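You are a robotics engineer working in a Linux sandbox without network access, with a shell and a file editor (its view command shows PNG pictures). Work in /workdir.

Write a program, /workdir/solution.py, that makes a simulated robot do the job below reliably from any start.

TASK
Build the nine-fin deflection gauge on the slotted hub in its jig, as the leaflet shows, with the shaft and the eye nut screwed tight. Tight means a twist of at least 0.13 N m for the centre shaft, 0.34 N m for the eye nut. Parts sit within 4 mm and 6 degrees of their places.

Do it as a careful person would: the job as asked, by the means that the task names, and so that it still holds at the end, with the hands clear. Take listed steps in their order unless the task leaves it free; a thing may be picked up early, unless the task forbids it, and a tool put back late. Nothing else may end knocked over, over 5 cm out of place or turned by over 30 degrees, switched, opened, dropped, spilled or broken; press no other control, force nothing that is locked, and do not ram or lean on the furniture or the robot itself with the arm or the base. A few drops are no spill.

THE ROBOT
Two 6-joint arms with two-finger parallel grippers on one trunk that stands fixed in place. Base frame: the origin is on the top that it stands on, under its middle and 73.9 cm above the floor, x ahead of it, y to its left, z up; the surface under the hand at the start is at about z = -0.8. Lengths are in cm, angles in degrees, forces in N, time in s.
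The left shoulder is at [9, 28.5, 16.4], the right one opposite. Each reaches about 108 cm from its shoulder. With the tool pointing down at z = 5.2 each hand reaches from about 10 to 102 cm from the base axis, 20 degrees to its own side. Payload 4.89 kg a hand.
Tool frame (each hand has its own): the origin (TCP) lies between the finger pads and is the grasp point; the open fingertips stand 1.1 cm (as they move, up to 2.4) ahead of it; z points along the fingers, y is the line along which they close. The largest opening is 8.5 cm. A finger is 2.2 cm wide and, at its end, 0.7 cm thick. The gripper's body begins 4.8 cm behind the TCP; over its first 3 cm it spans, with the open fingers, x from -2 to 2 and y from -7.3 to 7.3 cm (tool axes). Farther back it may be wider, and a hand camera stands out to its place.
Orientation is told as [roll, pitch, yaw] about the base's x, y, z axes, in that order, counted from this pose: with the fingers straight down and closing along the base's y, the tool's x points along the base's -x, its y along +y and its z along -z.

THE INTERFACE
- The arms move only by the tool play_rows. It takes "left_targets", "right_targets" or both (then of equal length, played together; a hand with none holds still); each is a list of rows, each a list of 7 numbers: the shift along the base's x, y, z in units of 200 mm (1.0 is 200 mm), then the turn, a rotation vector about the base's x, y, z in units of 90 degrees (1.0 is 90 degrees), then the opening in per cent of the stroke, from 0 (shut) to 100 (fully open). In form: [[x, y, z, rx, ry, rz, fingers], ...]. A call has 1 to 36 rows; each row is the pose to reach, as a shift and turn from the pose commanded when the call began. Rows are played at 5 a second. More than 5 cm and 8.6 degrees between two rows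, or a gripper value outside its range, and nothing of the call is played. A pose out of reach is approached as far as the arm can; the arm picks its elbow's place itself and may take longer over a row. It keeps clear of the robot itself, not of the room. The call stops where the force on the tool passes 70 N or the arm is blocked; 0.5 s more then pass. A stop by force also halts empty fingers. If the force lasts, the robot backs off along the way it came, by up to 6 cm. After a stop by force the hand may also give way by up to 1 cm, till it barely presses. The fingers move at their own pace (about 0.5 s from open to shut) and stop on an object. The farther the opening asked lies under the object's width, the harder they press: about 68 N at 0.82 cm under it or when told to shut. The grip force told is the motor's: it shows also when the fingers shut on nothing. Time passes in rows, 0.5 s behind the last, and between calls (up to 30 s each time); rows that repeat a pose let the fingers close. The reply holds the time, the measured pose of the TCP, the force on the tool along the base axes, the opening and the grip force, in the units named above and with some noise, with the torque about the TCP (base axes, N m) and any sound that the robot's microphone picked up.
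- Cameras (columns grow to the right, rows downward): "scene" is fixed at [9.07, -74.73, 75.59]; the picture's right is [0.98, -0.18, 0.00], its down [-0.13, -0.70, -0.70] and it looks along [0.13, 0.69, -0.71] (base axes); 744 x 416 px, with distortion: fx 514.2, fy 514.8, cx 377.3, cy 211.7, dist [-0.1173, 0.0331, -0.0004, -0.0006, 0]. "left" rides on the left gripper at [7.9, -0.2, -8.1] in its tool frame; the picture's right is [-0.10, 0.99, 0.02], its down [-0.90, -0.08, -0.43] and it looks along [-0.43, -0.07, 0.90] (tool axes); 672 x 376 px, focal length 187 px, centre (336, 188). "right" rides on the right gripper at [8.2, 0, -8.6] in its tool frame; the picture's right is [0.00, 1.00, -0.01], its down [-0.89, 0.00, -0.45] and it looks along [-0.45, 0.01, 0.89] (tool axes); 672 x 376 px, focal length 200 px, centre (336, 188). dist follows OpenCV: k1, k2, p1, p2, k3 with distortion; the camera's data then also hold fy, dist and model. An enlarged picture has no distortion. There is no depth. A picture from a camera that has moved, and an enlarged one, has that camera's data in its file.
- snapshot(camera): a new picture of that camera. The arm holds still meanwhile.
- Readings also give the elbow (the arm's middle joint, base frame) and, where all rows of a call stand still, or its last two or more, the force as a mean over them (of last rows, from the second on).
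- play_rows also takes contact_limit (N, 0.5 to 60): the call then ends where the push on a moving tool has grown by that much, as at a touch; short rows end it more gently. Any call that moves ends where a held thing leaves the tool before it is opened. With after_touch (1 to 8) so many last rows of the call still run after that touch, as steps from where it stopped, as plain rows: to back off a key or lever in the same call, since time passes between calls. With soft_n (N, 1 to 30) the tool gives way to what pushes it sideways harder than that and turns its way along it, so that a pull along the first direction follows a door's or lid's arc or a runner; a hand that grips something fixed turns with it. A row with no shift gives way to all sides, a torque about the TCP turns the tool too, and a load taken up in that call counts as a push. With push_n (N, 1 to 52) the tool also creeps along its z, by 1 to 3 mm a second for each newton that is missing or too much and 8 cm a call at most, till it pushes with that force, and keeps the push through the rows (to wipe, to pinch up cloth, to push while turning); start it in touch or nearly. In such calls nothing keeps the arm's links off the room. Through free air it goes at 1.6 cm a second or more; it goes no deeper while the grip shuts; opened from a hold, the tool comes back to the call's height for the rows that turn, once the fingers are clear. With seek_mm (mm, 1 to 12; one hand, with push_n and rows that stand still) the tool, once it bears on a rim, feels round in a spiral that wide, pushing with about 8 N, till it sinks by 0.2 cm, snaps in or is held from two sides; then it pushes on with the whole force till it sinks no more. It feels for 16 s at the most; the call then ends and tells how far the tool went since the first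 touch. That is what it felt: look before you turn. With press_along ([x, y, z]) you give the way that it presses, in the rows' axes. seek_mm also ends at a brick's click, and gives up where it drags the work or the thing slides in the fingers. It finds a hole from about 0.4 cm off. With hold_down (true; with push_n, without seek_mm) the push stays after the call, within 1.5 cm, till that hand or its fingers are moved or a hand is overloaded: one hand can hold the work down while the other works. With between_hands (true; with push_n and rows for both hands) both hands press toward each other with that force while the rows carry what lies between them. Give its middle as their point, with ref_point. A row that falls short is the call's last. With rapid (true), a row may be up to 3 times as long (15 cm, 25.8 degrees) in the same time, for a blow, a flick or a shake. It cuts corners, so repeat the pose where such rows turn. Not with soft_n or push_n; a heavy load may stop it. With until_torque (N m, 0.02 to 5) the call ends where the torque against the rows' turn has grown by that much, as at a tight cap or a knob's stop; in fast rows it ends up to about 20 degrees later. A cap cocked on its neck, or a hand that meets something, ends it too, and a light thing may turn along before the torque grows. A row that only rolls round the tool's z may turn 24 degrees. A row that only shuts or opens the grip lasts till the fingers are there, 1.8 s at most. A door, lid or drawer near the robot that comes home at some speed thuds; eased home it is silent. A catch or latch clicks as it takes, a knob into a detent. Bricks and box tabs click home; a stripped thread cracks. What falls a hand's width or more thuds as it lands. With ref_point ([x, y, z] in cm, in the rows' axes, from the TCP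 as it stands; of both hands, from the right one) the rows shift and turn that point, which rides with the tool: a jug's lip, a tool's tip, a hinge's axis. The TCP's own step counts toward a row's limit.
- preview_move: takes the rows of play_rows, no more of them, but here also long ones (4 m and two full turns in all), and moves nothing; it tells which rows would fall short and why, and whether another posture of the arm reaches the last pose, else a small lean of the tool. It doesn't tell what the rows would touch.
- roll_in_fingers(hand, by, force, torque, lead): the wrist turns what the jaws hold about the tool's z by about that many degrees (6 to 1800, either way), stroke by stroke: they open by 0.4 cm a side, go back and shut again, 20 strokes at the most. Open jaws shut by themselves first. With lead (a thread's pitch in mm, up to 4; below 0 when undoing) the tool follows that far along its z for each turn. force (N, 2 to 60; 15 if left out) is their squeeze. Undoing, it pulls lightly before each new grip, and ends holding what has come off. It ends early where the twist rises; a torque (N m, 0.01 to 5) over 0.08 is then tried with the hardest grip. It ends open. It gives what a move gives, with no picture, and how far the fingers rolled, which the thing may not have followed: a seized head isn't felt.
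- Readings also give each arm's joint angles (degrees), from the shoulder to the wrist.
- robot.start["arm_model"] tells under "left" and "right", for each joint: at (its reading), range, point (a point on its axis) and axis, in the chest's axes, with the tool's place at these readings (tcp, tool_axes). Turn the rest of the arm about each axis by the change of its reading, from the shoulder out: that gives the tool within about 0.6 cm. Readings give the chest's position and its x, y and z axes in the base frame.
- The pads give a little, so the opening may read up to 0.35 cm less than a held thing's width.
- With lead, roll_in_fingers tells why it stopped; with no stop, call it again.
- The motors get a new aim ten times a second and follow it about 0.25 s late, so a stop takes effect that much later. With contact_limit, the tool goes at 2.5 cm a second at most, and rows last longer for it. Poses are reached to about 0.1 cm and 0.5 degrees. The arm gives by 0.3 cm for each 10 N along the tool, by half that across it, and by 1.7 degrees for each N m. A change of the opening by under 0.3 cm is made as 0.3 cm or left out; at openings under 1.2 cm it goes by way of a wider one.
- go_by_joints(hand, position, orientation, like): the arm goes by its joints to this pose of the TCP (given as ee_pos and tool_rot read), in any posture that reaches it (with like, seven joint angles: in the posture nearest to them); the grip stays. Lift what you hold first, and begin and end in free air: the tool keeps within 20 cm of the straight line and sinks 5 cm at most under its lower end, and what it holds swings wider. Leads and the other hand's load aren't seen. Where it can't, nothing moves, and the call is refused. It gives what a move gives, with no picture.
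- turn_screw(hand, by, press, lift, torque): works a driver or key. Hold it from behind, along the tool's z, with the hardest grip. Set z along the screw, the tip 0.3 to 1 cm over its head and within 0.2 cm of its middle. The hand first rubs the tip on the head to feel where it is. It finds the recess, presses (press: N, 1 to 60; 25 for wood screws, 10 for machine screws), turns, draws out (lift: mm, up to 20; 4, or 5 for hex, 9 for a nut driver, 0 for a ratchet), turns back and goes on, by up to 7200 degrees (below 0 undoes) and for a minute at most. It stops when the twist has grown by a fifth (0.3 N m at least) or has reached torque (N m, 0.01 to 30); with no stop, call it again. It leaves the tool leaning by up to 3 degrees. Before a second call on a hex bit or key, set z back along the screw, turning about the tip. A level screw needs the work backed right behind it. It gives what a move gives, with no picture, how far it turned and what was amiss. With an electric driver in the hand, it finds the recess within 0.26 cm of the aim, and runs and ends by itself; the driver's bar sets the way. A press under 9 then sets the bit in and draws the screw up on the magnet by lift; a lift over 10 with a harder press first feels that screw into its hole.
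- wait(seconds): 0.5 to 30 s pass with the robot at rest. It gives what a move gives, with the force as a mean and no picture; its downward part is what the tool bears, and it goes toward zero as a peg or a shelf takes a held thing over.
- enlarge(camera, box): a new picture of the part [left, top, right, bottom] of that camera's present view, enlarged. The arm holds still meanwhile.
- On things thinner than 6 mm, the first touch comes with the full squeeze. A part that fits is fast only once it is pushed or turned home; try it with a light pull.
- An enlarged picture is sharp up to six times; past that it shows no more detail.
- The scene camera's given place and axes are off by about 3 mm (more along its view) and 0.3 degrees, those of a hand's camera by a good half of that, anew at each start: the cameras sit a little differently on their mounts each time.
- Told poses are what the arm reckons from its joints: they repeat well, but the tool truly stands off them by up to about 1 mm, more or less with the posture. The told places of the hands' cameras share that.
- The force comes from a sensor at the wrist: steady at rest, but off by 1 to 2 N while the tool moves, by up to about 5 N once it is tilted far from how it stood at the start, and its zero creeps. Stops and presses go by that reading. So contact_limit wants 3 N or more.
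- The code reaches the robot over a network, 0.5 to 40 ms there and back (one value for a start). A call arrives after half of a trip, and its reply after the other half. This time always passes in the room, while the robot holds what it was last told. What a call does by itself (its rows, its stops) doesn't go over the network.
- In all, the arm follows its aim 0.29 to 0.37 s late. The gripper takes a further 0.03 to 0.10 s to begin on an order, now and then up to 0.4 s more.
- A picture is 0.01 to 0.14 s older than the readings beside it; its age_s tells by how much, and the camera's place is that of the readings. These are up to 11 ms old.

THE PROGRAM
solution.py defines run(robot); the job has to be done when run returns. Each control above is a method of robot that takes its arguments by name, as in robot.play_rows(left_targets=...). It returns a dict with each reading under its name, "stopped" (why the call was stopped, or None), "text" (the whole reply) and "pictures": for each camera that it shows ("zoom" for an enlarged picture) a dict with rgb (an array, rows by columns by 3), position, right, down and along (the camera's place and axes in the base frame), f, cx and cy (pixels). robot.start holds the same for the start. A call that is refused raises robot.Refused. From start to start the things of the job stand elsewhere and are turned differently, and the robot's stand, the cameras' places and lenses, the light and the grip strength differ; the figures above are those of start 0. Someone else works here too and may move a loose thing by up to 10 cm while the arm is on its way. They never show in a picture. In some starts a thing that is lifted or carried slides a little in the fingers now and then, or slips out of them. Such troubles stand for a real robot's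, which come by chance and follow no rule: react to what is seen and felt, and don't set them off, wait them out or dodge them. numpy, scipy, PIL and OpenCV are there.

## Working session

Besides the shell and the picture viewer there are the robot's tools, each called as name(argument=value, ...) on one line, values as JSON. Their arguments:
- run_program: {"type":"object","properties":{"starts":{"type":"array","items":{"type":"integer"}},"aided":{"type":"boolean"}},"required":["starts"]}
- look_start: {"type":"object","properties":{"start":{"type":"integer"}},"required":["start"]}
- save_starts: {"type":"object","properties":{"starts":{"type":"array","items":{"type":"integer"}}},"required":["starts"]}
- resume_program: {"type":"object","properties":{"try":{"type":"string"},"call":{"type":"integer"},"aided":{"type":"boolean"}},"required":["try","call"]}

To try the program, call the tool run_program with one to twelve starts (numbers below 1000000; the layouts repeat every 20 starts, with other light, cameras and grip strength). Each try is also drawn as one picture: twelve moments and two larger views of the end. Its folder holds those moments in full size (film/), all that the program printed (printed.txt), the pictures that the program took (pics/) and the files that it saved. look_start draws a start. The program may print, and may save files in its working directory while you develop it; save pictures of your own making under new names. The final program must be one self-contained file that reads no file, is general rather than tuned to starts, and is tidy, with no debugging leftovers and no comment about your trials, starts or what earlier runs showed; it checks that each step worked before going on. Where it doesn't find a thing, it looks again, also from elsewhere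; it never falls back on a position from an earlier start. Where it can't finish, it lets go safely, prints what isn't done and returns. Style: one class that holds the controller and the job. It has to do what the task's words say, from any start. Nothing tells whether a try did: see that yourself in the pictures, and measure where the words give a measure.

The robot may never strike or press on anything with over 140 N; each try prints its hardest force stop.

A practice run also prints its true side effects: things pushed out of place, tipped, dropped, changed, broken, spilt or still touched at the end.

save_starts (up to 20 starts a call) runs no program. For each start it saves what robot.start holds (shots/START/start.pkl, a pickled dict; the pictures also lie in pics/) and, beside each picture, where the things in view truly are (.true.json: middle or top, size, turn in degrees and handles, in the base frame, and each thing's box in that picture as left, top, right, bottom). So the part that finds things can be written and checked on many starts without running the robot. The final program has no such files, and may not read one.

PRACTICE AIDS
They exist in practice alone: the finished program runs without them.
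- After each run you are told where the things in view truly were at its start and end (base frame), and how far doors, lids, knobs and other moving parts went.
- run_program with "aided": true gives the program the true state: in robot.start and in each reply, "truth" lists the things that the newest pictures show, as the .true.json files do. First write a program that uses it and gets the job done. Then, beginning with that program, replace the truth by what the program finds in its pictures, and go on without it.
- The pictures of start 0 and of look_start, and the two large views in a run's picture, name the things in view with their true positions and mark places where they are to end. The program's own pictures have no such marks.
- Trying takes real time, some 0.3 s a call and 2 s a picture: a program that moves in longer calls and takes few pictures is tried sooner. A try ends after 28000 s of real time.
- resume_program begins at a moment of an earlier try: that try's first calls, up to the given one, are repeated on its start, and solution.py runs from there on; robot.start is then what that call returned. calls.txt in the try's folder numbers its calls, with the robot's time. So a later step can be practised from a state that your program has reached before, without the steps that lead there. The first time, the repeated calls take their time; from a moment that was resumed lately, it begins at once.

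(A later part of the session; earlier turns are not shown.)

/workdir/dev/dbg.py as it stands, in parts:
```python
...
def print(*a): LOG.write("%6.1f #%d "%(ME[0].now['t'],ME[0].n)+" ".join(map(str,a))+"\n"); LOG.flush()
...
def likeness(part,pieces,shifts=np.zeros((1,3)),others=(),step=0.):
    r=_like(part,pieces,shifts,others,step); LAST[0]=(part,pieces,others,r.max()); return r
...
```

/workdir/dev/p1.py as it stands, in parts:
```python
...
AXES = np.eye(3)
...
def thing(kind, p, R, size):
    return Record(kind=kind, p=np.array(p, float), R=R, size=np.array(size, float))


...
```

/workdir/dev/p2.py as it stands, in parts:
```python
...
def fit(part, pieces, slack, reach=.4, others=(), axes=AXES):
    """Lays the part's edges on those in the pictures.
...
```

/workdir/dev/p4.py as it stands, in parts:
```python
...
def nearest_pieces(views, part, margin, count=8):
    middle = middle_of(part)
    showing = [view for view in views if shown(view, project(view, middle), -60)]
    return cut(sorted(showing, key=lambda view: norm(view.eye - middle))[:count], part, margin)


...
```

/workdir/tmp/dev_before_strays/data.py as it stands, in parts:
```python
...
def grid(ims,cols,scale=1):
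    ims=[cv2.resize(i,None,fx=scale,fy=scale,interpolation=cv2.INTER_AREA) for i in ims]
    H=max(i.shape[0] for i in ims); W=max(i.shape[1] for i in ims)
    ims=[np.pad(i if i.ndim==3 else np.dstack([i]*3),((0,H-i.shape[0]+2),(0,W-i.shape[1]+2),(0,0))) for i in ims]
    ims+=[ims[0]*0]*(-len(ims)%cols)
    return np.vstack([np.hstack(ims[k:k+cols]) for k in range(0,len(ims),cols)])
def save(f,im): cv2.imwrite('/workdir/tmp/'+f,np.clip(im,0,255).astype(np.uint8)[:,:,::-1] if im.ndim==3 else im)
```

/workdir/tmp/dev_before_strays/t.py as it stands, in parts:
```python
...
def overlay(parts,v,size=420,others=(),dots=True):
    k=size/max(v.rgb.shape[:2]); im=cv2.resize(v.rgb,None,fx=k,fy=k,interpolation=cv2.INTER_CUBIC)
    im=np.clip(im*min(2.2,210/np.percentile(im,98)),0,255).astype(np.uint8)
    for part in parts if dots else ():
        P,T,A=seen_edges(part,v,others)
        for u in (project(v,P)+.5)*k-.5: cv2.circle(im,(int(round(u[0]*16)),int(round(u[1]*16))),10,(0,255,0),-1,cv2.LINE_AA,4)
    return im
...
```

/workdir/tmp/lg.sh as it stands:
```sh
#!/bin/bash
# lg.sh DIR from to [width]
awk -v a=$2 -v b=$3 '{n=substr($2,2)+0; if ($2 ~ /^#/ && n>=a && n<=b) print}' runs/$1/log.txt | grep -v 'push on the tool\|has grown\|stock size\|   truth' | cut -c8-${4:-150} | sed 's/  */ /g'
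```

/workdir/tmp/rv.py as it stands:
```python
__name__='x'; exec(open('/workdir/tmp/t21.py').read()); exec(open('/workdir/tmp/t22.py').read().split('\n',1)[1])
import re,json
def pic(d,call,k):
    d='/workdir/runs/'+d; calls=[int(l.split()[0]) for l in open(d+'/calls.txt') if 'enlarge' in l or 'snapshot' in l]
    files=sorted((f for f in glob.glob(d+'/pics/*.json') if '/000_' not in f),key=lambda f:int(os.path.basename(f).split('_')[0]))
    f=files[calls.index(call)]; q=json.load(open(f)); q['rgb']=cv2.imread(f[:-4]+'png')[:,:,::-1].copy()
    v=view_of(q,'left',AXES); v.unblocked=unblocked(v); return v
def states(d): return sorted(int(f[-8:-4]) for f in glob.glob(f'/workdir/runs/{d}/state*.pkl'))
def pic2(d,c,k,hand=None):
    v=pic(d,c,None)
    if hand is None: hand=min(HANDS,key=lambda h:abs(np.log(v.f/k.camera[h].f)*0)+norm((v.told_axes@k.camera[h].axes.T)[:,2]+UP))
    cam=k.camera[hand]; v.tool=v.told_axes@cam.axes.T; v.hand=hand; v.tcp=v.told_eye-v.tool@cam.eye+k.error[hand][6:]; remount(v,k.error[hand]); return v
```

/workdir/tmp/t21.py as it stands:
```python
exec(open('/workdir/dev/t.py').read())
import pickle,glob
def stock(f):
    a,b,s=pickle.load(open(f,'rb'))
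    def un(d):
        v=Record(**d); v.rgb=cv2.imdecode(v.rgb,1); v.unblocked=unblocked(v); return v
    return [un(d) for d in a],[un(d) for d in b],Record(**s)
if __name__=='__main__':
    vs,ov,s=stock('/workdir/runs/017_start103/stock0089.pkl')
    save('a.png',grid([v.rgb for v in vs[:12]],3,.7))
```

run_program(starts=[162,164,167,169,170,172,174,176,178,179], aided=true)

```text
start 162: the program ran to its end; ended at 1513 s after 737 calls; force stops 1, the hardest at 70 N; side effects: gm nose was dropped, not set down; gm fin2 was dropped, not set down; gm nut was dropped, not set down; picture: runs/027_start162/film.png
truly, at the start (base frame, cm): gauge fin middle [38.4, 36.1, 7.2], turned -173.0 degrees; gauge fin middle [38.8, 32.1, 7.2], turned -173.0 degrees; gauge fin middle [39.3, 28.0, 7.2], turned -173.0 degrees; gauge fin middle [39.8, 23.9, 7.2], turned -173.0 degrees; gauge fin middle [40.3, 19.8, 7.2], turned -173.0 degrees; gauge fin middle [35.3, -8.1, 7.2], turned -132.0 degrees; gauge fin middle [38.4, -10.9, 7.2], turned -132.0 degrees; gauge fin middle [41.4, -13.7, 7.2], turned -132.0 degrees; gauge fin middle [44.4, -16.4, 7.2], turned -132.0 degrees; nose cap middle [13.8, 12.3, 1.2], turned 95.0 degrees; centre shaft middle [25.6, -7.8, 8.8], turned -36.0 degrees; eye nut middle [31.9, -21.7, 0.5], turned -29.0 degrees; leaflet middle [66.0, -12.6, 13.5], turned -81.0 degrees; bar code scanner middle [56.1, 31.2, 8.2], turned -164.0 degrees; fin holder middle [40.7, 28.1, 0.5], turned -83.0 degrees; fin holder middle [40.8, -11.3, 0.5], turned -42.0 degrees
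truly, at the end (base frame, cm): gauge fin middle [25.7, 12.2, 10.8], turned 147.0 degrees; gauge fin middle [28.2, 14.0, 10.8], turned 107.0 degrees; gauge fin middle [25.1, 9.2, 10.8], turned -173.0 degrees; gauge fin middle [33.5, 11.8, 10.8], turned 27.0 degrees; gauge fin middle [31.3, 14.0, 10.8], turned 67.0 degrees; gauge fin middle [32.3, 6.2, 10.8], turned -53.0 degrees; gauge fin middle [34.0, 8.7, 10.8], turned -13.0 degrees; gauge fin middle [29.3, 5.2, 10.8], turned -93.0 degrees; gauge fin middle [26.5, 6.4, 10.8], turned -133.0 degrees; nose cap middle [29.5, 9.7, 18.4], turned 123.0 degrees; brass washer middle [29.6, 9.7, 20.7], turned -127.0 degrees; red collar middle [29.6, 9.7, 21.4], turned 166.0 degrees; centre shaft middle [29.6, 9.7, 14.7], turned 90.0 degrees; eye nut middle [29.6, 9.7, 24.9], turned -128.0 degrees

start 164: the program ran to its end; ended at 1109 s after 611 calls; force stops 0; side effects: gm nose was dropped, not set down; picture: runs/027_start164/film.png
truly, at the start (base frame, cm): gauge fin middle [52.6, 29.4, 8.2], turned 157.0 degrees; gauge fin middle [51.0, 25.5, 8.2], turned 157.0 degrees; gauge fin middle [49.3, 21.5, 8.2], turned 157.0 degrees; gauge fin middle [47.6, 17.6, 8.2], turned 157.0 degrees; gauge fin middle [46.0, 13.7, 8.2], turned 157.0 degrees; gauge fin middle [47.9, -21.3, 8.2], turned 178.0 degrees; gauge fin middle [47.7, -25.5, 8.2], turned 178.0 degrees; gauge fin middle [47.5, -29.8, 8.2], turned 178.0 degrees; gauge fin middle [47.4, -34.1, 8.2], turned 178.0 degrees; nose cap middle [15.8, 18.9, 2.0], turned 99.0 degrees; brass washer middle [54.5, -1.7, 0.1], turned 114.0 degrees; red collar middle [29.8, 11.7, 0.4], turned 91.0 degrees; centre shaft middle [26.6, -24.0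, 9.9], turned -32.0 degrees; eye nut middle [39.0, -15.9, 0.9], turned -162.0 degrees; fin holder middle [50.6, 21.0, 1.3], turned -113.0 degrees; leaflet middle [69.4, -29.2, 13.9], turned -99.0 degrees
truly, at the end (base frame, cm): gauge fin middle [35.5, -5.1, 12.0], turned -148.0 degrees; gauge fin middle [34.9, -1.9, 12.0], turned 172.0 degrees; gauge fin middle [36.3, 0.9, 12.0], turned 133.0 degrees; gauge fin middle [39.4, 2.2, 12.0], turned 92.0 degrees; gauge fin middle [42.5, 1.2, 12.0], turned 52.0 degrees; gauge fin middle [44.2, -1.6, 12.0], turned 12.0 degrees; gauge fin middle [43.8, -4.8, 12.0], turned -28.0 degrees; gauge fin middle [41.3, -7.0, 12.0], turned -68.0 degrees; gauge fin middle [38.1, -7.1, 12.0], turned -108.0 degrees; nose cap middle [30.9, 6.5, 5.4], turned 138.0 degrees; brass washer middle [54.5, -1.7, 0.1], turned 114.0 degrees; red collar middle [29.7, 12.3, 0.4], turned 91.0 degrees; centre shaft middle [39.5, -2.6, 16.1], turned -62.0 degrees; eye nut middle [39.0, -15.9, 0.9], turned -162.0 degrees

start 167: the program ran to its end; ended at 551 s after 544 calls; force stops 0; side effects: none; picture: runs/027_start167/film.png
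truly, at the start (base frame, cm): gauge fin middle [41.1, 25.2, 8.4], turned -173.0 degrees; gauge fin middle [41.6, 21.1, 8.4], turned -173.0 degrees; gauge fin middle [42.2, 17.0, 8.4], turned -173.0 degrees; gauge fin middle [42.7, 12.9, 8.4], turned -173.0 degrees; gauge fin middle [43.3, 8.7, 8.4], turned -173.0 degrees; gauge fin middle [38.3, -13.7, 8.4], turned -165.0 degrees; gauge fin middle [39.4, -17.7, 8.4], turned -165.0 degrees; gauge fin middle [40.4, -21.7, 8.4], turned -165.0 degrees; gauge fin middle [41.5, -25.7, 8.4], turned -165.0 degrees; nose cap middle [16.2, 20.6, 1.7], turned -81.0 degrees; brass washer middle [18.4, -27.6, -0.3], turned -141.0 degrees; red collar middle [25.9, -41.3, -0.1], turned -11.0 degrees; centre shaft middle [26.2, -17.7, 10.3], turned -71.0 degrees; eye nut middle [33.8, -40.7, 0.4], turned 72.0 degrees; leaflet middle [63.9, -25.2, 12.8], turned -83.0 degrees; fin holder middle [43.6, 17.1, 0.9], turned -83.0 degrees
truly, at the end (base frame, cm): gauge fin middle [41.1, 25.2, 8.4], turned -173.0 degrees; gauge fin middle [41.6, 21.1, 8.4], turned -173.0 degrees; gauge fin middle [42.2, 17.0, 8.4], turned -173.0 degrees; gauge fin middle [42.7, 12.9, 8.4], turned -173.0 degrees; gauge fin middle [43.3, 8.7, 8.4], turned -173.0 degrees; gauge fin middle [38.3, -13.7, 8.4], turned -165.0 degrees; gauge fin middle [39.4, -17.7, 8.4], turned -165.0 degrees; gauge fin middle [40.5, -21.7, 8.4], turned -165.0 degrees; gauge fin middle [41.5, -25.7, 8.4], turned -165.0 degrees; nose cap middle [16.2, 20.6, 1.7], turned -81.0 degrees; brass washer middle [18.4, -27.6, -0.3], turned -141.0 degrees; red collar middle [25.9, -41.3, -0.1], turned -11.0 degrees; centre shaft middle [33.7, -21.1, 0.6], turned 17.0 degrees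; eye nut middle [33.8, -40.7, 0.4], turned 72.0 degrees

start 169: the program ran to its end; ended at 342 s after 297 calls; force stops 0; side effects: gm shaft was dropped, not set down; picture: runs/027_start169/film.png
truly, at the start (base frame, cm): gauge fin middle [20.2, 31.3, 6.6], turned -137.0 degrees; gauge fin middle [22.8, 28.6, 6.6], turned -137.0 degrees; gauge fin middle [25.4, 25.8, 6.6], turned -137.0 degrees; gauge fin middle [28.0, 23.0, 6.6], turned -137.0 degrees; gauge fin middle [30.6, 20.2, 6.6], turned -137.0 degrees; gauge fin middle [33.3, -6.5, 6.6], turned 171.0 degrees; gauge fin middle [32.7, -10.3, 6.6], turned 171.0 degrees; gauge fin middle [32.1, -14.0, 6.6], turned 171.0 degrees; gauge fin middle [31.6, -17.8, 6.6], turned 171.0 degrees; nose cap middle [3.9, 18.0, 1.0], turned 116.0 degrees; brass washer middle [37.3, 7.8, -0.7], turned 113.0 degrees; red collar middle [34.4, -25.9, -0.5], turned 30.0 degrees; centre shaft middle [7.1, -12.2, 8.2], turned 64.0 degrees; eye nut middle [38.1, -1.3, -0.1], turned 32.0 degrees; leaflet middle [56.4, -5.1, 11.5], turned -82.0 degrees; fin holder middle [26.3, 26.7, 0.3], turned -47.0 degrees
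truly, at the end (base frame, cm): gauge fin middle [20.2, 31.3, 6.6], turned -137.0 degrees; gauge fin middle [22.8, 28.6, 6.6], turned -137.0 degrees; gauge fin middle [25.4, 25.8, 6.6], turned -137.0 degrees; gauge fin middle [28.0, 23.0, 6.6], turned -137.0 degrees; gauge fin middle [30.6, 20.2, 6.6], turned -137.0 degrees; gauge fin middle [33.3, -6.5, 6.6], turned 171.0 degrees; gauge fin middle [32.7, -10.3, 6.6], turned 171.0 degrees; gauge fin middle [32.1, -14.0, 6.6], turned 171.0 degrees; gauge fin middle [31.6, -17.8, 6.6], turned 171.0 degrees; nose cap middle [3.9, 18.0, 1.0], turned 116.0 degrees; brass washer middle [37.3, 7.8, -0.7], turned 113.0 degrees; red collar middle [34.4, -25.9, -0.5], turned 30.0 degrees; centre shaft middle [6.7, -10.8, 8.2], turned 85.0 degrees; eye nut middle [38.1, -1.3, -0.1], turned 32.0 degrees
truly, parts that move: alcohol spray trigger turns from 0 (shut) to 20 (open) degrees: -0 at the start, -0 to -0 on the way, -0 at the end

start 170: the program ran to its end; ended at 1319 s after 1039 calls; force stops 0; side effects: none; picture: runs/027_start170/film.png
truly, at the start (base frame, cm): gauge fin middle [45.3, 32.7, 6.9], turned 168.0 degrees; gauge fin middle [44.4, 28.6, 6.9], turned 168.0 degrees; gauge fin middle [43.6, 24.5, 6.9], turned 168.0 degrees; gauge fin middle [42.7, 20.4, 6.9], turned 168.0 degrees; gauge fin middle [41.8, 16.3, 6.9], turned 168.0 degrees; gauge fin middle [47.0, -14.2, 6.9], turned -175.0 degrees; gauge fin middle [47.4, -18.4, 6.9], turned -175.0 degrees; gauge fin middle [47.7, -22.6, 6.9], turned -175.0 degrees; gauge fin middle [48.1, -26.7, 6.9], turned -175.0 degrees; nose cap middle [20.2, 16.0, 1.1], turned -53.0 degrees; brass washer middle [53.1, -2.5,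 -0.7], turned 158.0 degrees; red collar middle [58.6, -8.5, -0.5], turned -170.0 degrees; centre shaft middle [27.6, -27.1, 8.5], turned -5.0 degrees; eye nut middle [26.0, -15.1, 0.1], turned -32.0 degrees; alcohol spray trigger middle [56.9, 44.8, 17.2], turned to -0.0 degrees (shut 0.0, open 20.0); alcohol spray middle [59.2, 47.0, 10.4], turned 44.0 degrees
truly, at the end (base frame, cm): gauge fin middle [36.0, -4.2, 10.5], turned -167.0 degrees; gauge fin middle [36.4, -1.0, 10.5], turned 152.0 degrees; gauge fin middle [38.8, 1.1, 10.5], turned 111.0 degrees; gauge fin middle [42.0, 1.2, 10.5], turned 72.0 degrees; gauge fin middle [44.4, -0.8, 10.5], turned 31.0 degrees; gauge fin middle [43.6, -6.7, 10.5], turned -49.0 degrees; gauge fin middle [37.6, -6.9, 10.5], turned -128.0 degrees; gauge fin middle [45.1, -3.8, 10.5], turned -7.0 degrees; gauge fin middle [40.7, -7.9, 10.5], turned -88.0 degrees; nose cap middle [40.5, -3.2, 18.0], turned -61.0 degrees; brass washer middle [53.1, -2.5, -0.7], turned 158.0 degrees; red collar middle [58.6, -8.5, -0.5], turned -170.0 degrees; centre shaft middle [40.5, -3.2, 14.3], turned 169.0 degrees; eye nut middle [26.0, -15.1, 0.1], turned -32.0 degrees
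truly, parts that move: alcohol spray trigger turns from 0 (shut) to 20 (open) degrees: -0 at the start, -0 to -0 on the way, -0 at the end

start 172: the program ran to its end; ended at 1504 s after 871 calls; force stops 0; side effects: gm shaft was dropped, not set down; gm fin3 was dropped, not set down; gm nose was dropped, not set down; gm nut was dropped, not set down; picture: runs/027_start172/film.png
truly, at the start (base frame, cm): gauge fin middle [28.9, 24.4, 6.8], turned 179.0 degrees; gauge fin middle [28.8, 20.6, 6.8], turned 179.0 degrees; gauge fin middle [28.8, 16.8, 6.8], turned 179.0 degrees; gauge fin middle [28.7, 13.0, 6.8], turned 179.0 degrees; gauge fin middle [28.6, 9.1, 6.8], turned 179.0 degrees; gauge fin middle [39.9, -24.1, 6.8], turned 174.0 degrees; gauge fin middle [39.5, -27.9, 6.8], turned 174.0 degrees; gauge fin middle [39.0, -31.7, 6.8], turned 174.0 degrees; gauge fin middle [38.6, -35.5, 6.8], turned 174.0 degrees; nose cap middle [13.0, 7.7, 1.4], turned 167.0 degrees; brass washer middle [31.1, -18.4, -0.2], turned 175.0 degrees; red collar middle [39.6, -2.4, 0.0], turned -92.0 degrees; eye nut middle [1.3, -24.5, 0.9], turned -147.0 degrees; leaflet middle [57.1, -34.0, 12.4], turned -94.0 degrees; fin holder middle [40.5, -30.0, 0.8], turned -96.0 degrees; fin holder middle [30.1, 16.8, 0.8], turned -91.0 degrees
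truly, at the end (base frame, cm): gauge fin middle [25.6, -6.1, 10.1], turned 178.0 degrees; gauge fin middle [26.7, -3.5, 10.1], turned 138.0 degrees; gauge fin middle [29.3, -2.1, 10.1], turned 97.0 degrees; gauge fin middle [33.7, -5.0, 10.1], turned 18.0 degrees; gauge fin middle [32.0, -2.8, 10.1], turned 57.0 degrees; gauge fin middle [31.7, -10.0, 10.1], turned -62.0 degrees; gauge fin middle [28.9, -10.4, 10.1], turned -102.0 degrees; gauge fin middle [26.5, -8.8, 10.1], turned -142.0 degrees; nose cap middle [29.8, -6.3, 17.0], turned 151.0 degrees; red collar middle [29.8, -6.3, 19.7], turned -82.0 degrees; centre shaft middle [29.8, -6.3, 13.6], turned 68.0 degrees; eye nut middle [29.3, -3.5, 19.9], turned -146.0 degrees

start 174: the program ran to its end; ended at 1439 s after 681 calls; force stops 0; side effects: gm nose was dropped, not set down; gm fin5 was dropped, not set down; gm nut was dropped, not set down; gm washer was dropped, not set down; picture: runs/027_start174/film.png
truly, at the start (base frame, cm): gauge fin middle [51.5, 32.1, 7.0], turned 155.0 degrees; gauge fin middle [49.9, 28.6, 7.0], turned 155.0 degrees; gauge fin middle [48.3, 25.2, 7.0], turned 155.0 degrees; gauge fin middle [46.7, 21.7, 7.0], turned 155.0 degrees; gauge fin middle [45.1, 18.3, 7.0], turned 155.0 degrees; gauge fin middle [45.4, -5.4, 7.0], turned -178.0 degrees; gauge fin middle [45.5, -9.2, 7.0], turned -178.0 degrees; gauge fin middle [45.6, -13.0, 7.0], turned -178.0 degrees; gauge fin middle [45.7, -16.8, 7.0], turned -178.0 degrees; nose cap middle [17.3, 21.1, 1.5], turned -133.0 degrees; brass washer middle [25.5, -17.1, -0.2], turned 104.0 degrees; red collar middle [45.3, 2.9, 0.0], turned 148.0 degrees; centre shaft middle [25.5, -5.9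, 8.6], turned -16.0 degrees; eye nut middle [20.8, -26.0, 1.1], turned 22.0 degrees; leaflet middle [66.1, -8.3, 11.9], turned -83.0 degrees; fin holder middle [46.8, -11.0, 0.8], turned -88.0 degrees
truly, at the end (base frame, cm): gauge fin middle [30.0, 7.7, 10.5], turned -174.0 degrees; gauge fin middle [30.6, 10.5, 10.5], turned 146.0 degrees; gauge fin middle [33.0, 12.2, 10.5], turned 106.0 degrees; gauge fin middle [35.8, 12.0, 10.5], turned 66.0 degrees; gauge fin middle [37.9, 10.1, 10.5], turned 27.0 degrees; gauge fin middle [36.6, 4.9, 10.5], turned -54.0 degrees; gauge fin middle [38.1, 7.2, 10.5], turned -14.0 degrees; gauge fin middle [33.9, 4.0, 10.5], turned -94.0 degrees; gauge fin middle [31.2, 5.2, 10.5], turned -134.0 degrees; nose cap middle [34.1, 8.2, 17.7], turned 176.0 degrees; brass washer middle [34.1, 8.2, 19.8], turned 140.0 degrees; red collar middle [34.1, 8.2, 20.5], turned 56.0 degrees; centre shaft middle [34.1, 8.2, 14.2], turned -2.0 degrees; eye nut middle [34.1, 8.2, 23.7], turned 56.0 degrees

start 176: the program ran to its end; ended at 1672 s after 817 calls; force stops 0; side effects: gm nut was dropped, not set down; gm fin0 was dropped, not set down; gm shaft was dropped, not set down; gm collar was dropped, not set down; picture: runs/027_start176/film.png
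truly, at the start (base frame, cm): gauge fin middle [36.9, 25.1, 7.8], turned -172.0 degrees; gauge fin middle [37.5, 21.0, 7.8], turned -172.0 degrees; gauge fin middle [38.1, 16.9, 7.8], turned -172.0 degrees; gauge fin middle [38.7, 12.8, 7.8], turned -172.0 degrees; gauge fin middle [39.3, 8.6, 7.8], turned -172.0 degrees; gauge fin middle [21.2, -33.4, 7.8], turned 15.0 degrees; gauge fin middle [20.1, -29.3, 7.8], turned 15.0 degrees; gauge fin middle [19.1, -25.3, 7.8], turned 15.0 degrees; gauge fin middle [18.0, -21.3, 7.8], turned 15.0 degrees; nose cap middle [16.9, 1.9, 1.7], turned -137.0 degrees; brass washer middle [50.5, -0.5, -0.2], turned -32.0 degrees; red collar middle [50.8, -39.7, 0.0], turned 78.0 degrees; centre shaft middle [37.6, -37.0, 9.6], turned -18.0 degrees; eye nut middle [12.8, -13.0, 0.5], turned 161.0 degrees; leaflet middle [65.9, -34.8, 13.1], turned -94.0 degrees; parts board middle [40.6, -26.4, 0.9], turned 76.0 degrees
truly, at the end (base frame, cm): gauge fin middle [33.9, -8.6, 11.7], turned -106.0 degrees; gauge fin middle [32.0, -0.9, 11.7], turned 134.0 degrees; gauge fin middle [34.9, 0.3, 11.7], turned 93.0 degrees; gauge fin middle [37.9, -0.5, 11.7], turned 54.0 degrees; gauge fin middle [39.6, -3.1, 11.7], turned 14.0 degrees; gauge fin middle [30.7, -3.8, 11.7], turned 174.0 degrees; gauge fin middle [31.4, -6.8, 11.7], turned -146.0 degrees; gauge fin middle [37.0, -8.4, 11.7], turned -66.0 degrees; gauge fin middle [39.3, -6.3, 11.7], turned -26.0 degrees; nose cap middle [35.2, -4.2, 19.6], turned -152.0 degrees; red collar middle [35.2, -4.2, 22.7], turned 132.0 degrees; centre shaft middle [35.2, -4.2, 15.7], turned -146.0 degrees; eye nut middle [35.2, -4.2, 26.3], turned -47.0 degrees

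start 178: the program ran to its end; ended at 1566 s after 758 calls; force stops 0; side effects: gm nose was dropped, not set down; gm nut was dropped, not set down; gm fin1 was dropped, not set down; gm shaft was dropped, not set down; picture: runs/027_start178/film.png
truly, at the start (base frame, cm): gauge fin middle [51.5, 31.8, 6.3], turned 160.0 degrees; gauge fin middle [50.1, 28.1, 6.3], turned 160.0 degrees; gauge fin middle [48.8, 24.5, 6.3], turned 160.0 degrees; gauge fin middle [47.4, 20.8, 6.3], turned 160.0 degrees; gauge fin middle [46.1, 17.1, 6.3], turned 160.0 degrees; gauge fin middle [30.3, -29.7, 6.3], turned 0.0 degrees; gauge fin middle [30.3, -25.8, 6.3], turned 0.0 degrees; gauge fin middle [30.3, -21.9, 6.3], turned 0.0 degrees; gauge fin middle [30.3, -18.0, 6.3], turned 0.0 degrees; nose cap middle [55.9, 5.6, 1.3], turned 159.0 degrees; brass washer middle [25.4, 2.0, -0.3], turned -97.0 degrees; red collar middle [43.9, -40.6, -0.1], turned -80.0 degrees; centre shaft middle [47.5, -30.5, 7.8], turned 4.0 degrees; eye nut middle [50.1, -7.1, 0.4], turned -38.0 degrees; leaflet middle [66.1, -27.4, 11.5], turned -91.0 degrees; fin holder middle [50.0, 24.0, 0.6], turned -110.0 degrees
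truly, at the end (base frame, cm): gauge fin middle [34.4, -1.1, 9.5], turned -141.0 degrees; gauge fin middle [36.9, -2.6, 9.5], turned -101.0 degrees; gauge fin middle [37.1, 5.9, 9.5], turned 99.0 degrees; gauge fin middle [39.9, 5.3, 9.5], turned 60.0 degrees; gauge fin middle [41.8, 3.1, 9.5], turned 19.0 degrees; gauge fin middle [33.4, 1.7, 9.5], turned 179.0 degrees; gauge fin middle [34.5, 4.5, 9.5], turned 139.0 degrees; gauge fin middle [39.8, -2.2, 9.5], turned -61.0 degrees; gauge fin middle [41.8, 0.1, 9.5], turned -21.0 degrees; nose cap middle [37.7, 1.7, 16.1], turned 66.0 degrees; brass washer middle [37.8, 1.7, 18.0], turned -73.0 degrees; red collar middle [37.7, 1.7, 18.6], turned -68.0 degrees; centre shaft middle [37.7, 1.6, 12.9], turned -82.0 degrees; eye nut middle [37.7, 1.6, 21.6], turned -166.0 degrees
truly, parts that move: alcohol spray trigger turns from 0 (shut) to 20 (open) degrees: -0 at the start, -0 to -0 on the way, -0 at the end

start 179: the program ran to its end; ended at 499 s after 471 calls; force stops 0; side effects: gm shaft was dropped, not set down; picture: runs/027_start179/film.png
truly, at the start (base frame, cm): gauge fin middle [42.3, 34.0, 6.7], turned -165.0 degrees; gauge fin middle [43.3, 30.0, 6.7], turned -165.0 degrees; gauge fin middle [44.3, 26.0, 6.7], turned -165.0 degrees; gauge fin middle [45.4, 22.0, 6.7], turned -165.0 degrees; gauge fin middle [46.4, 18.0, 6.7], turned -165.0 degrees; gauge fin middle [48.3, -16.2, 6.7], turned -163.0 degrees; gauge fin middle [49.5, -20.2, 6.7], turned -163.0 degrees; gauge fin middle [50.7, -24.2, 6.7], turned -163.0 degrees; gauge fin middle [51.9, -28.2, 6.7], turned -163.0 degrees; nose cap middle [20.5, 2.1, 1.0], turned -44.0 degrees; brass washer middle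 [40.2, -15.0, -0.7], turned 24.0 degrees; red collar middle [52.2, -37.4, -0.5], turned -35.0 degrees; centre shaft middle [32.6, -19.5, 8.2], turned 146.0 degrees; eye nut middle [48.6, -7.3, 0.1], turned -34.0 degrees; alcohol spray trigger middle [70.2, 17.0, 17.1], turned to -0.0 degrees (shut 0.0, open 20.0); leaflet middle [69.8, -25.4, 11.6], turned -77.0 degrees
truly, at the end (base frame, cm): gauge fin middle [42.3, 34.0, 6.7], turned -165.0 degrees; gauge fin middle [43.3, 30.0, 6.7], turned -165.0 degrees; gauge fin middle [44.3, 26.0, 6.7], turned -165.0 degrees; gauge fin middle [45.4, 22.0, 6.7], turned -165.0 degrees; gauge fin middle [46.4, 18.0, 6.7], turned -165.0 degrees; gauge fin middle [48.3, -16.2, 6.7], turned -163.0 degrees; gauge fin middle [49.5, -20.2, 6.7], turned -163.0 degrees; gauge fin middle [50.7, -24.2, 6.7], turned -163.0 degrees; gauge fin middle [51.9, -28.2, 6.7], turned -163.0 degrees; nose cap middle [19.8, 3.1, 1.0], turned -42.0 degrees; brass washer middle [40.2, -15.0, -0.7], turned 24.0 degrees; red collar middle [52.2, -37.4, -0.5], turned -35.0 degrees; centre shaft middle [27.1, -6.2, 1.1], turned -152.0 degrees; eye nut middle [48.6, -7.3, 0.1], turned -34.0 degrees
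truly, parts that move: alcohol spray trigger turns from 0 (shut) to 20 (open) degrees: -0 at the start, -0 to -0 on the way, -0 at the end
```

```bash
cd /workdir && for s in 167 169 179; do echo "== $s"; tmp/lg.sh 027_start$s 100 600 130 | grep -v 'MOUNT\|moved\|realign\|slowly' | sed -n '/DROP/,$p' | head -32; done
```

```text
== 167
#107 DROP shaft
#117 sits 0.10 shaft at [30.18 -4.47 16.99] tilt 0.6 yaw -6 | off [-3.52 16.63 16.39] tilt 90 yaw 17.0
#117 sits False [-0.05 -0.02 -0.48]
#117 centre shaft: it isn't on its seat
#131 detect shaft 1 -> 1 best left 0.69
#131 1.15 shaft at [ 33.85 -21.26 0.61] tilt 90.0 yaw -73 | off [ 0.15 -0.16 0.01] tilt 90 yaw 17.0
#131 centre shaft: neither hand can get at it
#190 detect shaft 1 -> 1 best left 0.71
#190 1.28 shaft at [ 33.83 -21.3 0.52] tilt 90.0 yaw -73 | off [ 0.13 -0.2 -0.08] tilt 90 yaw 17.0
#190 centre shaft: neither hand can get at it
#249 detect shaft 1 -> 1 best left 0.71
#249 1.29 shaft at [ 33.8 -21.3 0.54] tilt 90.0 yaw -73 | off [ 0.1 -0.2 -0.06] tilt 90 yaw 17.0
#249 centre shaft: neither hand can get at it
#308 detect shaft 1 -> 1 best left 0.71
#308 1.26 shaft at [ 33.83 -21.3 0.49] tilt 90.0 yaw -73 | off [ 0.13 -0.2 -0.11] tilt 90 yaw 17.0
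#308 centre shaft: neither hand can get at it
#367 detect shaft 1 -> 1 best left 1.26
#367 0.71 shaft at [ 37. -24.52 0.73] tilt 90.0 yaw -76 | off [ 3.3 -3.42 0.13] tilt 90 yaw 17.0
#367 centre shaft: neither hand can get at it
#426 detect shaft 1 -> 0 best left 1.27
#484 detect shaft 1 -> 0 best left 1.17
#542 detect shaft 1 -> 0 best left 1.29
#542 Stopped: the centre shaft isn't to be seen. Not fitted: 1 centre shaft, 9 fin, 1 nose cap, 1 brass washer, 1 red colla
#544 END cpu 133
== 169
#108 DROP shaft
#108 centre shaft: forced shaft row 3/14 at [12. -6.33 26.96]
#120 detect shaft 1 -> 0 best left 0.54
#179 detect shaft 1 -> 0 best left 0.69
#237 detect shaft 1 -> 0 best left 0.65
#295 detect shaft 1 -> 0 best left 0.62
#295 Stopped: the centre shaft isn't to be seen. Not fitted: 1 centre shaft, 9 fin, 1 nose cap, 1 brass washer, 1 red colla
#297 END cpu 86
== 179
#107 DROP shaft
#107 centre shaft: forced shaft row 5/13 at [36.89 -6.8 27.05]
#119 detect shaft 1 -> 0 best left 0.80
#178 detect shaft 1 -> 0 best left 0.68
#236 detect shaft 1 -> 0 best left 0.61
#294 detect shaft 1 -> 1 best left 0.61
#294 0.70 shaft at [ 15.04 -43.17 0.33] tilt 90.0 yaw -87 | off [-12.06 -36.97 -0.77] tilt 85 yaw -152.0
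#294 centre shaft: neither hand can get at it
#353 detect shaft 1 -> 0 best left 0.65
#411 detect shaft 1 -> 0 best left 0.61
#469 detect shaft 1 -> 0 best left 0.70
#469 Stopped: the centre shaft isn't to be seen. Not fitted: 1 centre shaft, 9 fin, 1 nose cap, 1 brass washer, 1 red colla
#471 END cpu 125
```

```bash
cd /workdir && grep -n 'washer' runs/027_start170/log.txt | grep -v 'MOUNT\|truth' | cut -c1-150 | sed 's/  */ /g' | head -30; tail -3 runs/027_start170/log.txt
```

```text
6: 108.7 #97 detect washer 1 -> 1 best left 0.71
7: 108.7 #97 0.85 washer at [ 25.08 -15.79 0.41] tilt 0.0 yaw 0 | off [-28.02 -13.29 1.11] tilt 0 yaw 158.0
173: 827.4 #370 measure 0.40 washer at [ 25.59 -15.73 0.47] tilt 0.0 yaw 0 | off [-27.51 -13.23 1.17] tilt 0 yaw 158.0
174: 827.4 #370 brass washer: it isn't where it seemed to be
178: 851.3 #383 detect washer 1 -> 0 best left 0.92
180: 889.0 #441 detect washer 1 -> 0 best left 0.82
182: 927.9 #499 detect washer 1 -> 1 best left 0.49
183: 927.9 #499 0.88 washer at [ 25.11 -15.5 0.41] tilt 0.0 yaw 0 | off [-27.99 -13. 1.11] tilt 0 yaw 158.0
185: 936.4 #501 measure 0.38 washer at [ 25.23 -15.43 0.39] tilt 0.0 yaw 0 | off [-27.87 -12.93 1.09] tilt 0 yaw 158.0
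186: 936.4 #501 brass washer: it isn't where it seemed to be
190: 958.2 #512 detect washer 1 -> 0 best left 0.91
192: 998.2 #571 detect washer 1 -> 0 best left 0.85
194:1037.7 #629 detect washer 1 -> 0 best left 0.80
196:1076.3 #687 detect washer 1 -> 1 best left 0.80
197:1076.3 #687 0.90 washer at [ 82.86 -10.91 -0.58] tilt 0.0 yaw 0 | off [29.76 -8.41 0.12] tilt 0 yaw 158.0
198:1076.3 #687 brass washer: neither hand can get at it
201:1116.6 #746 detect washer 1 -> 0 best left 0.86
203:1155.5 #804 detect washer 1 -> 0 best left 0.85
205:1193.7 #862 detect washer 1 -> 1 best left 0.93
206:1193.7 #862 0.87 washer at [ 81.8 -10.76 0.56] tilt 0.0 yaw 0 | off [28.7 -8.26 1.26] tilt 0 yaw 158.0
207:1193.7 #862 brass washer: neither hand can get at it
210:1233.6 #921 detect washer 1 -> 0 best left 0.57
212:1272.6 #979 detect washer 1 -> 0 best left 0.82
214:1311.3 #1037 detect washer 1 -> 0 best left 0.90
215:1311.3 #1037 Stopped: the brass washer isn't to be seen. Not fitted: 1 brass washer, 1 red collar, 1 eye nut
1311.3 #1037  detect washer 1 -> 0 best left 0.90
1311.3 #1037 Stopped: the brass washer isn't to be seen. Not fitted: 1 brass washer, 1 red collar, 1 eye nut
1319.5 #1039 END cpu 132
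```

```bash
cd /workdir && cat > tmp/t50.py <<'E'
__name__='x'; exec(open('/workdir/tmp/rv.py').read())
vs,ov,s=stock('runs/027_start170/stock0097.pkl'); print(s.bench,s.size,[(f.kind,f.p) for f in s.fixtures])
g=thing('washer',(53.1,-2.5,s.bench),AXES,s.size); pc=nearest_pieces(vs,g,4); print(len(pc))
p=fit(g,nearest_pieces(vs,g,.5),[.5,.5,.2,0,0,0],.3); print(p.p,likeness(p,nearest_pieces(vs,g,.5)),[round(likeness(p,[v])[0],2) for v in pc])
save('a.png',grid([overlay([p],v,330,dots=False) for v in pc],4,1))
E
OMP_NUM_THREADS=1 python tmp/t50.py
```

```text
-0.8183048601995955 [0.983 0.983 0.984] [('jig', array([40.253, -3.189, -0.818])), ('board', array([ 31.545, -35.079,  -0.818]))]
8
[52.952 -2.579 -0.817] [0.409] [np.float64(0.26), np.float64(0.26), np.float64(0.45), np.float64(0.45), np.float64(0.37), np.float64(0.36), np.float64(0.35), np.float64(0.34)]
```

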